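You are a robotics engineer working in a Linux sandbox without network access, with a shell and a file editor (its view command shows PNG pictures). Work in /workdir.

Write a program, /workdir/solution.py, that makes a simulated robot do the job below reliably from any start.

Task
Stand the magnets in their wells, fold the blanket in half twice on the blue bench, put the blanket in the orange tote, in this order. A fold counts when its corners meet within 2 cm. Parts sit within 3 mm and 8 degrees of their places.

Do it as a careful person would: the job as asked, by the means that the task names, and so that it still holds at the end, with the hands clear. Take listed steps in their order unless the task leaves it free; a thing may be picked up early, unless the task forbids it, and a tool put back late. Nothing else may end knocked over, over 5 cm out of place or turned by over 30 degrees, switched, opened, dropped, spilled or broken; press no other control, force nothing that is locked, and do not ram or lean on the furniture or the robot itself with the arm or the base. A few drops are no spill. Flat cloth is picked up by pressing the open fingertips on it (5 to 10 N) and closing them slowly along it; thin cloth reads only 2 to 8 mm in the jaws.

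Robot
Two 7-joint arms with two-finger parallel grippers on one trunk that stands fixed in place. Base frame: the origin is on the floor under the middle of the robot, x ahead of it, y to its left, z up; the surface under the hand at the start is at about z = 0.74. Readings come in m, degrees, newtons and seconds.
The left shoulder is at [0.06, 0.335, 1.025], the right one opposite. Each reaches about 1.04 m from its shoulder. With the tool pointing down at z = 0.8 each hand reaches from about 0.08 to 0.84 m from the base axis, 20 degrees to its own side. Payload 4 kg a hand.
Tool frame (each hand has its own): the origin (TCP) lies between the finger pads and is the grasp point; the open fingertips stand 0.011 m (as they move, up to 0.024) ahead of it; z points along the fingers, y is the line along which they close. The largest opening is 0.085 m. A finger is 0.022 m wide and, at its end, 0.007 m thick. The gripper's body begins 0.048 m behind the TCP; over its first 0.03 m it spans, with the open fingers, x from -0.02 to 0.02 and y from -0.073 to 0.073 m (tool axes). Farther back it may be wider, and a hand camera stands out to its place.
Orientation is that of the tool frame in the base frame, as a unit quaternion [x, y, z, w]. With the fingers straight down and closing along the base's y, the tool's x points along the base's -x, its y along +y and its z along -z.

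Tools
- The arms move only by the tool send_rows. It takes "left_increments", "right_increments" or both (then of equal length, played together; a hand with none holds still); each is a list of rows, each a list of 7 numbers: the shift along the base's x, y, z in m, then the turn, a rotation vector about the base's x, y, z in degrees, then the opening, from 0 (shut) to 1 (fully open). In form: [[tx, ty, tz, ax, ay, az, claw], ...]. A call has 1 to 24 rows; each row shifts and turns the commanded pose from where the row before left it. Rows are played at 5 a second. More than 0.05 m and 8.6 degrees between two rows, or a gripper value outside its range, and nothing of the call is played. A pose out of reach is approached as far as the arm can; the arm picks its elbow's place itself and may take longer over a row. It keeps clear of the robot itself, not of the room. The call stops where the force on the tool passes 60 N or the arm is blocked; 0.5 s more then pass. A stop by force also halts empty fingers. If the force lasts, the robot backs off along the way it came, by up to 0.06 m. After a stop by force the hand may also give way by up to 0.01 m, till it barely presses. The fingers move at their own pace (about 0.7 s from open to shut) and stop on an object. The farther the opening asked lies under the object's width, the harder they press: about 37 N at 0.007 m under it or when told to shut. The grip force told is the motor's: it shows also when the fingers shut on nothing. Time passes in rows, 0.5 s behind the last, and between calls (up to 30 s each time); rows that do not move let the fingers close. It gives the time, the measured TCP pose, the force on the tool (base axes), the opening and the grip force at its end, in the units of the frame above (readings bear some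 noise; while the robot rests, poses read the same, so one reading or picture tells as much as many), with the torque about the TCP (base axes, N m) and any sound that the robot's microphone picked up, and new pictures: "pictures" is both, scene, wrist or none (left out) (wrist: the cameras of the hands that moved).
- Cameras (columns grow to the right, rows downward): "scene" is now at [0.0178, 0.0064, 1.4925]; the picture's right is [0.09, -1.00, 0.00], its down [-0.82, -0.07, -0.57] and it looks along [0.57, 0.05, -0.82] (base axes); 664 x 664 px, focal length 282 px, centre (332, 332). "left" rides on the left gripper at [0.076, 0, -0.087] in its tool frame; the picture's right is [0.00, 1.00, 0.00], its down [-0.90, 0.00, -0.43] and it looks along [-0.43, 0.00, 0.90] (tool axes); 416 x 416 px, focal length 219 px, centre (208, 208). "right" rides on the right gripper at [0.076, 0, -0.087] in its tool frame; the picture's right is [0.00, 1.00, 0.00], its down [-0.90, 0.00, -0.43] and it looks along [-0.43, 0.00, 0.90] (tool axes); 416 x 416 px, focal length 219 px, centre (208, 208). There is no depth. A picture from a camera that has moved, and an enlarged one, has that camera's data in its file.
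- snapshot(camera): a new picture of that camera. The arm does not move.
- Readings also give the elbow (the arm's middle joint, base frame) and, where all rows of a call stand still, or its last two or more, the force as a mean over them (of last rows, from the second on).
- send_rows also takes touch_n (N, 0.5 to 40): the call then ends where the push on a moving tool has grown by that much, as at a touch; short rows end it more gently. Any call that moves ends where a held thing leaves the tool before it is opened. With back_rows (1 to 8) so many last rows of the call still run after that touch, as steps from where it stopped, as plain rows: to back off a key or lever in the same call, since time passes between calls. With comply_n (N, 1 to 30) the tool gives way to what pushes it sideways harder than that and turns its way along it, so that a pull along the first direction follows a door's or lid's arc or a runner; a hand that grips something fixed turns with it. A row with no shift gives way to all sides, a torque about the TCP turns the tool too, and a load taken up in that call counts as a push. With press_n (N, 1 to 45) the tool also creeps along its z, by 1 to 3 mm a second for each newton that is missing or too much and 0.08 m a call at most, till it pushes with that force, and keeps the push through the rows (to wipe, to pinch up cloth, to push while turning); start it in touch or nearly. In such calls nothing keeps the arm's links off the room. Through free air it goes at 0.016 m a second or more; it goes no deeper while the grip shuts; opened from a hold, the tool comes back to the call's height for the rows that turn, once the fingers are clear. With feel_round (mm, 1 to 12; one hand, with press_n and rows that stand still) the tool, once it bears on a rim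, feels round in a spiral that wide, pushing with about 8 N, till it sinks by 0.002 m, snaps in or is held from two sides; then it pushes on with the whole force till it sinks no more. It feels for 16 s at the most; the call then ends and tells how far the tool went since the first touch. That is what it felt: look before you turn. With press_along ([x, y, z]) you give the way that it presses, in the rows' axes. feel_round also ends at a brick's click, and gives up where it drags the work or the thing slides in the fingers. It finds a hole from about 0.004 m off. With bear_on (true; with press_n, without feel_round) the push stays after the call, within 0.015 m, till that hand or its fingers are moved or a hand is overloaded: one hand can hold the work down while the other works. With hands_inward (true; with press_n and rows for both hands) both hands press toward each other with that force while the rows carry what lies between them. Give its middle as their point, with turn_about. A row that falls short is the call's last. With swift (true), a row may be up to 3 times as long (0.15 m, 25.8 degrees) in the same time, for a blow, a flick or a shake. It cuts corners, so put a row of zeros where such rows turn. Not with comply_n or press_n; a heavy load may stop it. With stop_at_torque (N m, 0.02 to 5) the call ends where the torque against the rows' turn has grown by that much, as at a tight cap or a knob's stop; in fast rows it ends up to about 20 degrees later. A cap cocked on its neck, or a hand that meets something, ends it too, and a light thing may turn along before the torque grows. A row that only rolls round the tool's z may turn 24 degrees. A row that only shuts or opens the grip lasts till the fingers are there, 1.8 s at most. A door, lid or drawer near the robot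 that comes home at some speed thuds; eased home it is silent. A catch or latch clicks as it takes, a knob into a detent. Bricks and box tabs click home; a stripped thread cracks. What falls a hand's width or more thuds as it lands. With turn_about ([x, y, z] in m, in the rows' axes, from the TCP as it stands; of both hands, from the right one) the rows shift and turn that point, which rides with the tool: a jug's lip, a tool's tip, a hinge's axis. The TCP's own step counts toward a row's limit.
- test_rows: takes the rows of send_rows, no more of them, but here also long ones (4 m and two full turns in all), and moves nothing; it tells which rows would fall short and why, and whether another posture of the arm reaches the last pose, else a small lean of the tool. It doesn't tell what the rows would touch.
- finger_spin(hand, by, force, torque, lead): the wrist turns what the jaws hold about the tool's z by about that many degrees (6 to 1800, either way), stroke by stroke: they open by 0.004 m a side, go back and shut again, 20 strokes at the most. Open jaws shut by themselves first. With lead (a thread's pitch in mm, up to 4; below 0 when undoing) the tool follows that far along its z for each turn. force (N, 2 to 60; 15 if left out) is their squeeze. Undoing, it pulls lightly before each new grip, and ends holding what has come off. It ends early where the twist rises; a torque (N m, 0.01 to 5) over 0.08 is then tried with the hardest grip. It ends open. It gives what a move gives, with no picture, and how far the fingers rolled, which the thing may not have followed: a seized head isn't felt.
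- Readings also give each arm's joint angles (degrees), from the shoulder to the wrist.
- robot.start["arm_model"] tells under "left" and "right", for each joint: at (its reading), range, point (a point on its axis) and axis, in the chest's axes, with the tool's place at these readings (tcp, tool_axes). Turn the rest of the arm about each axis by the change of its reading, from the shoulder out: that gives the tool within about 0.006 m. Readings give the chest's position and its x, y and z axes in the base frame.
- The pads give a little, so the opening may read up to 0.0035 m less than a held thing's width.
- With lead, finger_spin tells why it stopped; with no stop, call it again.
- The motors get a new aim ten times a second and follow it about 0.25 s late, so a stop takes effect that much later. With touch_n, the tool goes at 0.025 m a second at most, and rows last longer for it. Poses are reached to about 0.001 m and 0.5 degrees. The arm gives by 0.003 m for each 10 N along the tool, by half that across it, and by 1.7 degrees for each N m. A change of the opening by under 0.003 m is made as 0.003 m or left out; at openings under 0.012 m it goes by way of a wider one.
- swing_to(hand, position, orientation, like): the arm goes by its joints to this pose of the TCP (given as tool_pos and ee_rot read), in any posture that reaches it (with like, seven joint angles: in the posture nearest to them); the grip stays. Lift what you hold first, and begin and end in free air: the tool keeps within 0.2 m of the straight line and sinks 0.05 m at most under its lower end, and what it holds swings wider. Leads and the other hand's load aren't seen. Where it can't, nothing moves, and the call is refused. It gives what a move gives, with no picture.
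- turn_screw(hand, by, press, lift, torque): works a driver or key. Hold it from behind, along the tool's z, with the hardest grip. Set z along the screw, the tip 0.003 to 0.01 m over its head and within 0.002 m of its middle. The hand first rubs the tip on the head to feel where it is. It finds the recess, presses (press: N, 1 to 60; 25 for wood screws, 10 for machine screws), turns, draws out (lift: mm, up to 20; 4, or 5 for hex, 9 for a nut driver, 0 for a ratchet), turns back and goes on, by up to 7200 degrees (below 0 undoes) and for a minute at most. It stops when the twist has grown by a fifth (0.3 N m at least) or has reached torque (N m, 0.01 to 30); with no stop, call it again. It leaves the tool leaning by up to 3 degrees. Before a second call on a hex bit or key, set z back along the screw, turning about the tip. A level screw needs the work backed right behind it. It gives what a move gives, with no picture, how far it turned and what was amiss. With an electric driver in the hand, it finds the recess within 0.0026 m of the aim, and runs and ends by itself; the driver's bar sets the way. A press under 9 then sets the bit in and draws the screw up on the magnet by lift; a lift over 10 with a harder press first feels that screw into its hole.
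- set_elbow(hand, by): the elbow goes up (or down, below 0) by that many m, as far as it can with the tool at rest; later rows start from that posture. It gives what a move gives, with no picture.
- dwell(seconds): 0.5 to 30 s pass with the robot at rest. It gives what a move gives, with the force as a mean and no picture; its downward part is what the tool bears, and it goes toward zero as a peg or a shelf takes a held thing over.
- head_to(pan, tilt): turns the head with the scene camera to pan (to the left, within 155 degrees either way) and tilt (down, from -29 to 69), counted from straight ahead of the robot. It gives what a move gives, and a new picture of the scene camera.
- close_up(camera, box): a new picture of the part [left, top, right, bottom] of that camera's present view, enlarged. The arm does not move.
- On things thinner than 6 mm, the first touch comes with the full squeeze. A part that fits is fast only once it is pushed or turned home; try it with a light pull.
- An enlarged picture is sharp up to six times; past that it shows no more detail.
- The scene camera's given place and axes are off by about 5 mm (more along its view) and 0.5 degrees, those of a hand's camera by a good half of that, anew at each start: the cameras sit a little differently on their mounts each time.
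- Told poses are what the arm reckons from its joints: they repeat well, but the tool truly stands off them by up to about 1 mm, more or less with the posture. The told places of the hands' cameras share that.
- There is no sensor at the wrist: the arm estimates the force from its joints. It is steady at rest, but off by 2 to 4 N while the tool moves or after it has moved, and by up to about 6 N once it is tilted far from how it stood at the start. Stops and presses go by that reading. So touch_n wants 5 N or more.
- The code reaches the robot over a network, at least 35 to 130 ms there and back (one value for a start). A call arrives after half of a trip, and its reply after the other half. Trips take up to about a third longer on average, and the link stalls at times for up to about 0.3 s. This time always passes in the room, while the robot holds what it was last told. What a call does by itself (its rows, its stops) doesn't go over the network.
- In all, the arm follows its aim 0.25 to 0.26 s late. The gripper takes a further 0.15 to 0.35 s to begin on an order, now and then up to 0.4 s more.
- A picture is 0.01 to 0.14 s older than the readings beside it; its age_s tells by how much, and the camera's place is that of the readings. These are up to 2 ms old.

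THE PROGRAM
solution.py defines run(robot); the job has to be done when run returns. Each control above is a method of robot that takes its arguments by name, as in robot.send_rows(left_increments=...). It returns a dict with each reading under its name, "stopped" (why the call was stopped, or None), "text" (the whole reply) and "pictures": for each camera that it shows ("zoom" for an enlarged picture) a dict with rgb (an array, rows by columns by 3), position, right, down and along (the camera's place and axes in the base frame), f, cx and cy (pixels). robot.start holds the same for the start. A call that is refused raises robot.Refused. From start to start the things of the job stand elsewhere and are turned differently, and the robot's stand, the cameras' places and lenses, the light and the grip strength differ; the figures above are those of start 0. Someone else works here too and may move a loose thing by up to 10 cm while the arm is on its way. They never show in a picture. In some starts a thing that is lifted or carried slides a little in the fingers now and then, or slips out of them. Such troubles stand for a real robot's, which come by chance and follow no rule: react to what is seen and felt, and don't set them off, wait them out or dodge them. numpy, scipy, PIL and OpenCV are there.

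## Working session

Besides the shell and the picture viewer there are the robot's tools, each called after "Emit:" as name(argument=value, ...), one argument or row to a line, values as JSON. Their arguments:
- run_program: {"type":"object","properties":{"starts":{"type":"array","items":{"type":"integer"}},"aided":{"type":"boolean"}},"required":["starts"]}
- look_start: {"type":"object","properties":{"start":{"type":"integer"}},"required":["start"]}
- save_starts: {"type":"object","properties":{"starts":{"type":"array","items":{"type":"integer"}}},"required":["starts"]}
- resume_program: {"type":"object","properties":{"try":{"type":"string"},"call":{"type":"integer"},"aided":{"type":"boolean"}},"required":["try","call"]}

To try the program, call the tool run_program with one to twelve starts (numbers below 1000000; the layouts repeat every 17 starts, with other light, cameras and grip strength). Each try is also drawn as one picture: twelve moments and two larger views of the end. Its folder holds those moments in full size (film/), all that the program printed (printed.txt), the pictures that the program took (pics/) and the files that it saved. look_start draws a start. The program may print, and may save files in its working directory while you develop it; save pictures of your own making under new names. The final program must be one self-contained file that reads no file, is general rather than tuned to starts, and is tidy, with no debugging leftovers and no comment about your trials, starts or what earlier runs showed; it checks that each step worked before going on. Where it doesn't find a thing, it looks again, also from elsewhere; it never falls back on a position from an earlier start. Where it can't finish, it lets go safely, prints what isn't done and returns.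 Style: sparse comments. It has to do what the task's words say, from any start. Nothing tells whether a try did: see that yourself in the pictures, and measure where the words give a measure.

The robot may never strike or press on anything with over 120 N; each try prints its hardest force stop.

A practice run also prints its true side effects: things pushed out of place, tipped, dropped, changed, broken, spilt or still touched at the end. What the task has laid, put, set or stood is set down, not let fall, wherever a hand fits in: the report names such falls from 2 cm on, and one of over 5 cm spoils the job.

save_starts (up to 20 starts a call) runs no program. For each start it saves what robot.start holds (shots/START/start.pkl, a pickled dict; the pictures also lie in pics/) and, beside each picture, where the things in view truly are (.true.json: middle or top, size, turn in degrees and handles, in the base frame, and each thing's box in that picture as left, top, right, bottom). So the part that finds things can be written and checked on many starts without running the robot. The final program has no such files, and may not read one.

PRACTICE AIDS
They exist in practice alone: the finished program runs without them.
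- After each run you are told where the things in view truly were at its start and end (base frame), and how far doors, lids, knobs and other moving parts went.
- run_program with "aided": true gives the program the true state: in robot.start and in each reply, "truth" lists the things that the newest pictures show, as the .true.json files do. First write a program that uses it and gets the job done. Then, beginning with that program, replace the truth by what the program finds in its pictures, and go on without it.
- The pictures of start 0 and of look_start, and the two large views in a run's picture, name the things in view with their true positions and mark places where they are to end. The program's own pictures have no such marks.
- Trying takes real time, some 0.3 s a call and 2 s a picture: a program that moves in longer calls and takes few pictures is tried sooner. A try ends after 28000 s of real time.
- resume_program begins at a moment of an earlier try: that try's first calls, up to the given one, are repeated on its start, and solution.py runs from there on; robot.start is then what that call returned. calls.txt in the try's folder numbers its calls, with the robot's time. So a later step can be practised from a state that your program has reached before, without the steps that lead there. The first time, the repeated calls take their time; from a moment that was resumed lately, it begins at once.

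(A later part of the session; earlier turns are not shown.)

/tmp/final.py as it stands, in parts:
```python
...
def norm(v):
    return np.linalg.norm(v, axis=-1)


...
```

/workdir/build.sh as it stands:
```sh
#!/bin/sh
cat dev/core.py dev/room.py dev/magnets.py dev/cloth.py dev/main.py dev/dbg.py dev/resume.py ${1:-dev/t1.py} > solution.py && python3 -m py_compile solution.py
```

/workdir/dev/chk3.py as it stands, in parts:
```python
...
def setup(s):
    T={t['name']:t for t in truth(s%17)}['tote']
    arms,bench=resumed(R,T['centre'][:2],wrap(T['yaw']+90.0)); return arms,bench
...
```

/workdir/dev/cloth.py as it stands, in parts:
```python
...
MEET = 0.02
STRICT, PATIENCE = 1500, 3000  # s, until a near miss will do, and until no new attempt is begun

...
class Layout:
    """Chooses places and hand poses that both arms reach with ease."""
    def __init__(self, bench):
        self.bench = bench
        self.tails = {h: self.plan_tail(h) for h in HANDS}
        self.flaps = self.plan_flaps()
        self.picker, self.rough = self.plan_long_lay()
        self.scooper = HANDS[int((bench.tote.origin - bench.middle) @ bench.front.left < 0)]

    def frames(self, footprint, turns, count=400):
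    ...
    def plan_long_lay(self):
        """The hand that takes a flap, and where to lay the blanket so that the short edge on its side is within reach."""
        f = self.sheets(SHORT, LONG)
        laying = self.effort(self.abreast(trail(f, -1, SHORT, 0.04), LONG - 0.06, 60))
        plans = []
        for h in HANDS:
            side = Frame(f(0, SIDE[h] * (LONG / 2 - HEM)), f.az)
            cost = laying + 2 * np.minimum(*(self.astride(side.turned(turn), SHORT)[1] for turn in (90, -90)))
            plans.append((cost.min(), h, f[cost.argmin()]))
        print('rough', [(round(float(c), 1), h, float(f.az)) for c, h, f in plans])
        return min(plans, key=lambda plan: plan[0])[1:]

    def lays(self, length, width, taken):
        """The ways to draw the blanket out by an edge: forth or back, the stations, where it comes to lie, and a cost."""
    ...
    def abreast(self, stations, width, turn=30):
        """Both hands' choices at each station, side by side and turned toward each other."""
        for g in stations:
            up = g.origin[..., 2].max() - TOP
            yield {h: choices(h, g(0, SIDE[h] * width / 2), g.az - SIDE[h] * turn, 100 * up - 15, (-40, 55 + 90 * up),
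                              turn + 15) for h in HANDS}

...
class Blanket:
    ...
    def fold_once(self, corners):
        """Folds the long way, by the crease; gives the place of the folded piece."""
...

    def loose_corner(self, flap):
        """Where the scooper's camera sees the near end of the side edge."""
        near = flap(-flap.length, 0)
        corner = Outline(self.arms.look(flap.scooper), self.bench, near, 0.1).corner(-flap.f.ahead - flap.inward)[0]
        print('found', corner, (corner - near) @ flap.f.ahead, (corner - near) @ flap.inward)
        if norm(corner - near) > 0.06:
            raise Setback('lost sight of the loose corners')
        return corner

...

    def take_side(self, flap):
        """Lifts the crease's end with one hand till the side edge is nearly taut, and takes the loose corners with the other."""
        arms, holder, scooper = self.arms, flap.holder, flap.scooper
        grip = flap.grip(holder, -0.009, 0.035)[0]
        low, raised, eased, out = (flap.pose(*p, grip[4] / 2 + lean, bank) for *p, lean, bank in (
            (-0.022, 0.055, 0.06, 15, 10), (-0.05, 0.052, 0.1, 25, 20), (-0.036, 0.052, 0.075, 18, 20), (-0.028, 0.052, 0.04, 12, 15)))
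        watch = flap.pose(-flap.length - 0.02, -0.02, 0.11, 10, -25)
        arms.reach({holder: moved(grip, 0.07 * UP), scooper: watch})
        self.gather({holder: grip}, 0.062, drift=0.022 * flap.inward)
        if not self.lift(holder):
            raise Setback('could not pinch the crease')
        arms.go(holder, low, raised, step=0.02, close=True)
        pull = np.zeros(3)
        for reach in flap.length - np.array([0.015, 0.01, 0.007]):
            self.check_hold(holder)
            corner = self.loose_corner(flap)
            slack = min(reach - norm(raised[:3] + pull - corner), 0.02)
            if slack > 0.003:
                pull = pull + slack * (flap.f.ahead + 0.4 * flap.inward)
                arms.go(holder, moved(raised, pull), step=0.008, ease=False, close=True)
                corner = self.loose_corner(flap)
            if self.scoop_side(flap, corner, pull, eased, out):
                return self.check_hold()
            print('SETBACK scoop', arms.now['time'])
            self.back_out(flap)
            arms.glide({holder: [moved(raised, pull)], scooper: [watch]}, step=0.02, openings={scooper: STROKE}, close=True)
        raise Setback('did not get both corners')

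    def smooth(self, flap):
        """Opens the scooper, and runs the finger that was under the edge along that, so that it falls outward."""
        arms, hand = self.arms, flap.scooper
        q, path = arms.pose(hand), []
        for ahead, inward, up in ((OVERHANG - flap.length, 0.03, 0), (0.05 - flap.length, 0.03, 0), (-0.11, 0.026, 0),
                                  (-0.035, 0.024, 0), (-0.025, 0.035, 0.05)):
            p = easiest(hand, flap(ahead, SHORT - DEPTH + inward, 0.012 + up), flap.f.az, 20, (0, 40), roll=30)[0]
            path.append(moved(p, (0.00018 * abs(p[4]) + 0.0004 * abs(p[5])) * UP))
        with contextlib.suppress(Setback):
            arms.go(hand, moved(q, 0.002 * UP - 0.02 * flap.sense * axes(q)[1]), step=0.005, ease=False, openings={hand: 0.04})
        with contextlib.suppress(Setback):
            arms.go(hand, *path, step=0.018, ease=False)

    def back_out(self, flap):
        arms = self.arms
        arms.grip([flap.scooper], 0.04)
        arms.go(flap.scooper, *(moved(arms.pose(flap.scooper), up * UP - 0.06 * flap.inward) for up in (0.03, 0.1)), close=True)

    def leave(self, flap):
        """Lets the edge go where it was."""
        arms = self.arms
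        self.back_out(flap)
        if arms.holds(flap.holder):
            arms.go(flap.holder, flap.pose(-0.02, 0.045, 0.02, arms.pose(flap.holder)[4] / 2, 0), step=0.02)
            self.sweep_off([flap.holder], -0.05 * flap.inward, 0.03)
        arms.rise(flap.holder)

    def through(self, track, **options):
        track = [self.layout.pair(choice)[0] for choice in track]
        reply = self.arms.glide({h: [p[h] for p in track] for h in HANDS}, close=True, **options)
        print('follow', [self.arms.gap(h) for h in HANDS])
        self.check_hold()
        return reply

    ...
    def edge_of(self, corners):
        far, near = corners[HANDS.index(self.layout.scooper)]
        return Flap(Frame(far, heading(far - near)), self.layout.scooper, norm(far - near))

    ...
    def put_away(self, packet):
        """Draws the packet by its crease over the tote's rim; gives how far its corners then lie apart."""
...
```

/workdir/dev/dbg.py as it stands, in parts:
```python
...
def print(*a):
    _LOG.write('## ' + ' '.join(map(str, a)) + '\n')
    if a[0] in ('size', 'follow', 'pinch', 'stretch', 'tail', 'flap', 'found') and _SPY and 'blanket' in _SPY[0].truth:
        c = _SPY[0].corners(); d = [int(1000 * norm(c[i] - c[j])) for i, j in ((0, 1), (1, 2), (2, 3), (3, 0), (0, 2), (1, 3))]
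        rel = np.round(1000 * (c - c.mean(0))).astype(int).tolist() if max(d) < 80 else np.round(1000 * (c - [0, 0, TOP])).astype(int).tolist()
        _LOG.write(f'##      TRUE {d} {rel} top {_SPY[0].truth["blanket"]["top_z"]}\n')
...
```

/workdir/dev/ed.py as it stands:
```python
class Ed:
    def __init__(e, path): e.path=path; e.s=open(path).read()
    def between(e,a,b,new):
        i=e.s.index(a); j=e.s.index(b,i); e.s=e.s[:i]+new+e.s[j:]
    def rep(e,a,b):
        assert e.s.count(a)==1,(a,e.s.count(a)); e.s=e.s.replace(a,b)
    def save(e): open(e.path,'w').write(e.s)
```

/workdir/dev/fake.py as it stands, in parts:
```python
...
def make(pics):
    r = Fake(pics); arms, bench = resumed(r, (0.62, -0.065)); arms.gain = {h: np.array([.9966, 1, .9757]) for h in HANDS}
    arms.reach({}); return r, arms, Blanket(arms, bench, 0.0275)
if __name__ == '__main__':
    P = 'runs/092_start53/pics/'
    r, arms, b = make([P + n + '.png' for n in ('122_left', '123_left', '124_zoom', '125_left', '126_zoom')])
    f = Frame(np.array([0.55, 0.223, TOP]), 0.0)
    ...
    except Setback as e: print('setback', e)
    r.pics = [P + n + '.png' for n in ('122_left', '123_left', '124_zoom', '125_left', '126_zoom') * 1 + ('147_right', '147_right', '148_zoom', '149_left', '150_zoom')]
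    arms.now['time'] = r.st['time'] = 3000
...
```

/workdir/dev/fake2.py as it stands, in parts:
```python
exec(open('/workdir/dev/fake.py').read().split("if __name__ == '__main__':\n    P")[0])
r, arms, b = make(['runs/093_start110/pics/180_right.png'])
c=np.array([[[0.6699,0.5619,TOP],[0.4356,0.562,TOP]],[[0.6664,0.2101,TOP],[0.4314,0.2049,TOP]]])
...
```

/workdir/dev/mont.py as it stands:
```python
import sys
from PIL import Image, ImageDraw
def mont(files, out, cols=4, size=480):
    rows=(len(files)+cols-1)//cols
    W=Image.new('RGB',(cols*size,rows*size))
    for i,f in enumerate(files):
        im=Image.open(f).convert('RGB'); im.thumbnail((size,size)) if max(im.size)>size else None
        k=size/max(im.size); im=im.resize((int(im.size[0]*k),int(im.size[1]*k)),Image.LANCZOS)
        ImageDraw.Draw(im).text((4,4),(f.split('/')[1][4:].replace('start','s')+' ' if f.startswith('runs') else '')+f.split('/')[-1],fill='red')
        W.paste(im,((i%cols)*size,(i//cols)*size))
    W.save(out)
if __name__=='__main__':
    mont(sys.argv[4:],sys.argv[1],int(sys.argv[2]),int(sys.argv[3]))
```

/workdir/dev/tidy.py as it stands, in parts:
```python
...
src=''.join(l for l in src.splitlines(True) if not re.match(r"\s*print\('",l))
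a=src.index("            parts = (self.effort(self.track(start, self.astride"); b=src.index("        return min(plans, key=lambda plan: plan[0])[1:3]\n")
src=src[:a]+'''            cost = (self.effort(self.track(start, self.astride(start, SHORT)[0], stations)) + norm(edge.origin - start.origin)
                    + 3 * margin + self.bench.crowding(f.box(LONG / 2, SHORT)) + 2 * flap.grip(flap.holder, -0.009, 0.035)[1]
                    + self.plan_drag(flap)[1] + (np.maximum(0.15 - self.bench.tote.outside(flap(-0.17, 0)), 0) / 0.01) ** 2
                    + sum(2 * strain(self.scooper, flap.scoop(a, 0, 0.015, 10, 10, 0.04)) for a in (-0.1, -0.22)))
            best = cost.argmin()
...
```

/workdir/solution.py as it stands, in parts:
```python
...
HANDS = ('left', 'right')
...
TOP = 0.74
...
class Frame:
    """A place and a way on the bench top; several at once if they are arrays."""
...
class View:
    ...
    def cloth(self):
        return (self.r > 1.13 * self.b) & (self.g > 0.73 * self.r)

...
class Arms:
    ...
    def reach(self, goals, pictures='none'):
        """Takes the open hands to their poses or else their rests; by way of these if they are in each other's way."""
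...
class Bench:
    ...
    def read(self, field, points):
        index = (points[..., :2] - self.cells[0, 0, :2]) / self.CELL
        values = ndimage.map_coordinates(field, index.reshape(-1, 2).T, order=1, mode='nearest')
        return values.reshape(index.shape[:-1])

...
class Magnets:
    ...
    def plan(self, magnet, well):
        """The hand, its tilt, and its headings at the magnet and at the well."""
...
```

```bash
cd /workdir && cp dev/cloth.py dev/cloth_v094.py && cat > /tmp/e.py <<'EOF'
exec(open('dev/ed.py').read())
old=open('dev/cloth_v093.py').read()
part=lambda a,b: old[old.index(a):old.index(b)]
s=open('dev/cloth.py').read()
def swap(s,a,b,new): return s[:s.index(a)]+new+s[s.index(b):]
s=swap(s,"    def loose_corner(self","    def smooth(self",part("    def take_side(self","    def smooth(self"))
s=swap(s,"    def back_out(self","    def through(self",part("    def leave(self","    def through(self"))
open('dev/cloth.py','w').write(s)
e=Ed('dev/cloth.py')
e.rep("turn + 15) for h in HANDS}","min(turn + 15, self.swing)) for h in HANDS}")
e.rep("        self.bench = bench\n        self.tails =","        self.bench = bench\n        for self.swing in (45, 75):  # the hands turn farther only where reach is short\n            cost, self.picker, self.rough = self.plan_long_lay()\n            if cost < 8:\n                break\n        self.tails =")
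e.rep("        self.picker, self.rough = self.plan_long_lay()\n        self.scooper","        self.scooper")
e.rep("        return min(plans, key=lambda plan: plan[0])[1:]\n\n    def lays(","        return min(plans, key=lambda plan: plan[0])\n\n    def lays(")
e.rep('"""The hand that takes a flap, and where to lay the blanket so that the short edge on its side is within reach."""','"""A cost, the hand that takes a flap, and where to lay the blanket so that the short edge on its side is within reach."""')
e.rep("STRICT, PATIENCE = 1500, 3000","STRICT, PATIENCE = 3000, 4500")
e.save()
EOF
python3 /tmp/e.py && python3 dev/tidy.py /tmp/final2.py && cat > /tmp/smoke.py <<'EOF'
exec(open('/workdir/dev/fake.py').read().split("if __name__ == '__main__':\n    P")[0])
exec(open('/tmp/final2.py').read()); Arms.at_ease = lambda s, h: True
for s in (4,7,2,15,3):
    L=Layout(setup(s)[1]); print(s,L.swing,L.picker,L.rough.az)
r, arms, b = make(['runs/093_start110/pics/180_right.png'])
flap=b.edge_of(np.array([[[0.6699,0.5619,TOP],[0.4356,0.562,TOP]],[[0.6664,0.2101,TOP],[0.4314,0.2049,TOP]]]))
b.take_side(flap); b.leave(flap); print('side ok')
arms.reach({}); b.refine=lambda c: None
print(b.fold_once(np.array([[[0.9, 0.48, TOP], [0.425, 0.48, TOP]], [[0.9, 0.125, TOP], [0.425, 0.125, TOP]]])).origin)
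P='runs/092_start53/pics/'
r, arms, b = make([P + n + '.png' for n in ('122_left', '123_left', '124_zoom', '125_left', '126_zoom','147_right', '147_right', '148_zoom', '149_left', '150_zoom')])
arms.now['time'] = r.st['time'] = 4500; survey_tote = lambda a, t: (t, None)
print('miss', b.put_away(Frame(np.array([0.55, 0.223, TOP]), 0.0)))
EOF
timeout 60 python3 /tmp/smoke.py && cp /tmp/final2.py solution.py && python3 -m py_compile solution.py && echo INSTALLED; grep -n '#' solution.py | cut -c1-150; head -16 solution.py; grep -hc 'left the tool' runs/094_*/log.txt | tr '\n' ' '; grep -h -B1 'left the tool' runs/094_*/log.txt | grep -o 'send_rows [a-z_]*<[a-z_]*' | sort | uniq -c
```

```text
['def frames(self, footprint, turns, count=400):', 'lack = np.max([margin - self.bench.room(every(a, s)) for a, s, margin in footprint], 0)', "print(f'Not done: the folds; their corners lie {100 * miss:.1f} cm apart.')", "print(f'Not done: {undone}; {setback}.')"] 1972 138
4 75 left 52.5
7 45 left 0.0
2 45 right 0.0
15 45 right 0.0
3 45 right 0.0
side ok
[0.559 0.375 0.74 ]
miss 0.02250555486985382
INSTALLED
29:# ---------------------------------------------------------------- geometry
30:# A pose is [x, y, z, heading, tilt, bank]: the place of the shut fingertips, the way the hand's
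31:# camera faces, and how far the fingers point from straight down to that way and to its right.
224:HAND_BALLS = np.array([  # tool x, tool y, distance behind the tips, radius
246:# ---------------------------------------------------------------- pictures
353:# ---------------------------------------------------------------- motion
566:# ---------------------------------------------------------------- the tote and the bench
724:# ---------------------------------------------------------------- the magnets
728:# Grips on a tipped magnet (across the knob, across the base, lengthwise): place along it, turn, opening.
982:# ---------------------------------------------------------------- the blanket: shapes
990:RIDGE = 0.02  # cloth in the fingers on each side of a gathered ridge
991:OVERHANG, DEPTH = 0.013, 0.023  # how a scooped corner lies in the fingers
992:SKEW = 0.7  # of the first crease: sets the upper ply aside by what it gains as the inner ply of the second fold
994:STRICT, PATIENCE = 3000, 4500  # s, until a near miss will do, and until no new attempt is begun
1162:# ---------------------------------------------------------------- the blanket: where to work
1230:        for self.swing in (45, 75):  # the hands turn farther only where reach is short
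1309:                    overturning = (leading != sign) * (6 if length > width else 25)  # leaves the hem tucked under
1383:# ---------------------------------------------------------------- the blanket: handling
1510:    # From the heap to the flat sheet
1730:    # Folding
1878:        # The bottom ply may lie hidden, but with the top ply it makes up the blanket's width.
1902:        arms.go(scooper, flap.scoop(*back, 0.045), **slowly)  # draws the bottom ply taut again
1943:# ---------------------------------------------------------------- the job
"""Stand the magnets in their wells, fold the blanket twice, and lay it in the tote."""
import collections
import contextlib
import itertools
import math

import cv2
import numpy as np
from scipy import ndimage, optimize
from scipy.spatial.transform import Rotation

HANDS = ('left', 'right')
SIDE = {'left': 1, 'right': -1}
OTHER = {'left': 'right', 'right': 'left'}
UP = np.array([0.0, 0.0, 1.0])

1 3 1 3 4 1 0 0 1 0 1 1       3 send_rows carry<bring
      1 send_rows follow<take_flap
      1 send_rows scoop_side<take_side
      2 send_rows stretch<holds_diagonal
      7 send_rows stretch<holds_edge
      1 send_rows stroke<gather
      1 send_rows through<turn_over
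```

```bash
cd /workdir && python3 dev/mont.py v/a.png 2 600 runs/094_start119/film.png runs/094_start120/film.png; python3 -c "
import numpy as np
for c in ([[0.546,-0.022,0.76],[0.539,-0.025,0.745],[0.54,-0.02,0.751],[0.546,-0.018,0.759]],[[0.447,-0.162,0.75],[0.451,-0.162,0.746],[0.45,-0.163,0.745],[0.444,-0.171,0.751]]):
    c=np.array(c); print(round(1000*np.linalg.norm(c-c[:,None],axis=-1).max()))"
```

```text
17
12
```

View /workdir/v/a.png

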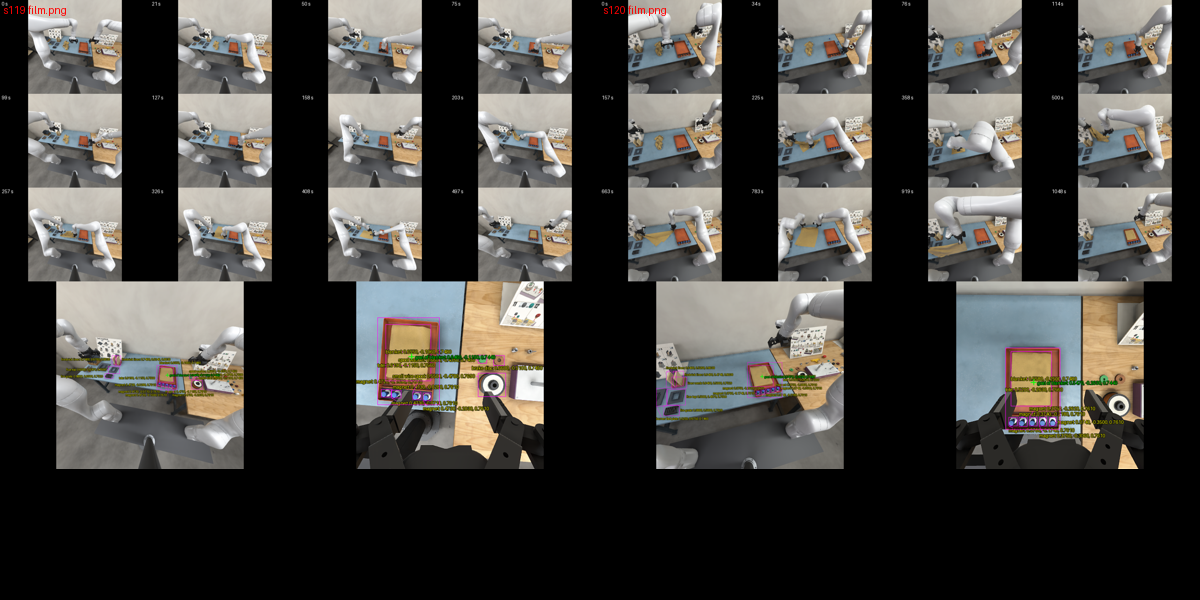

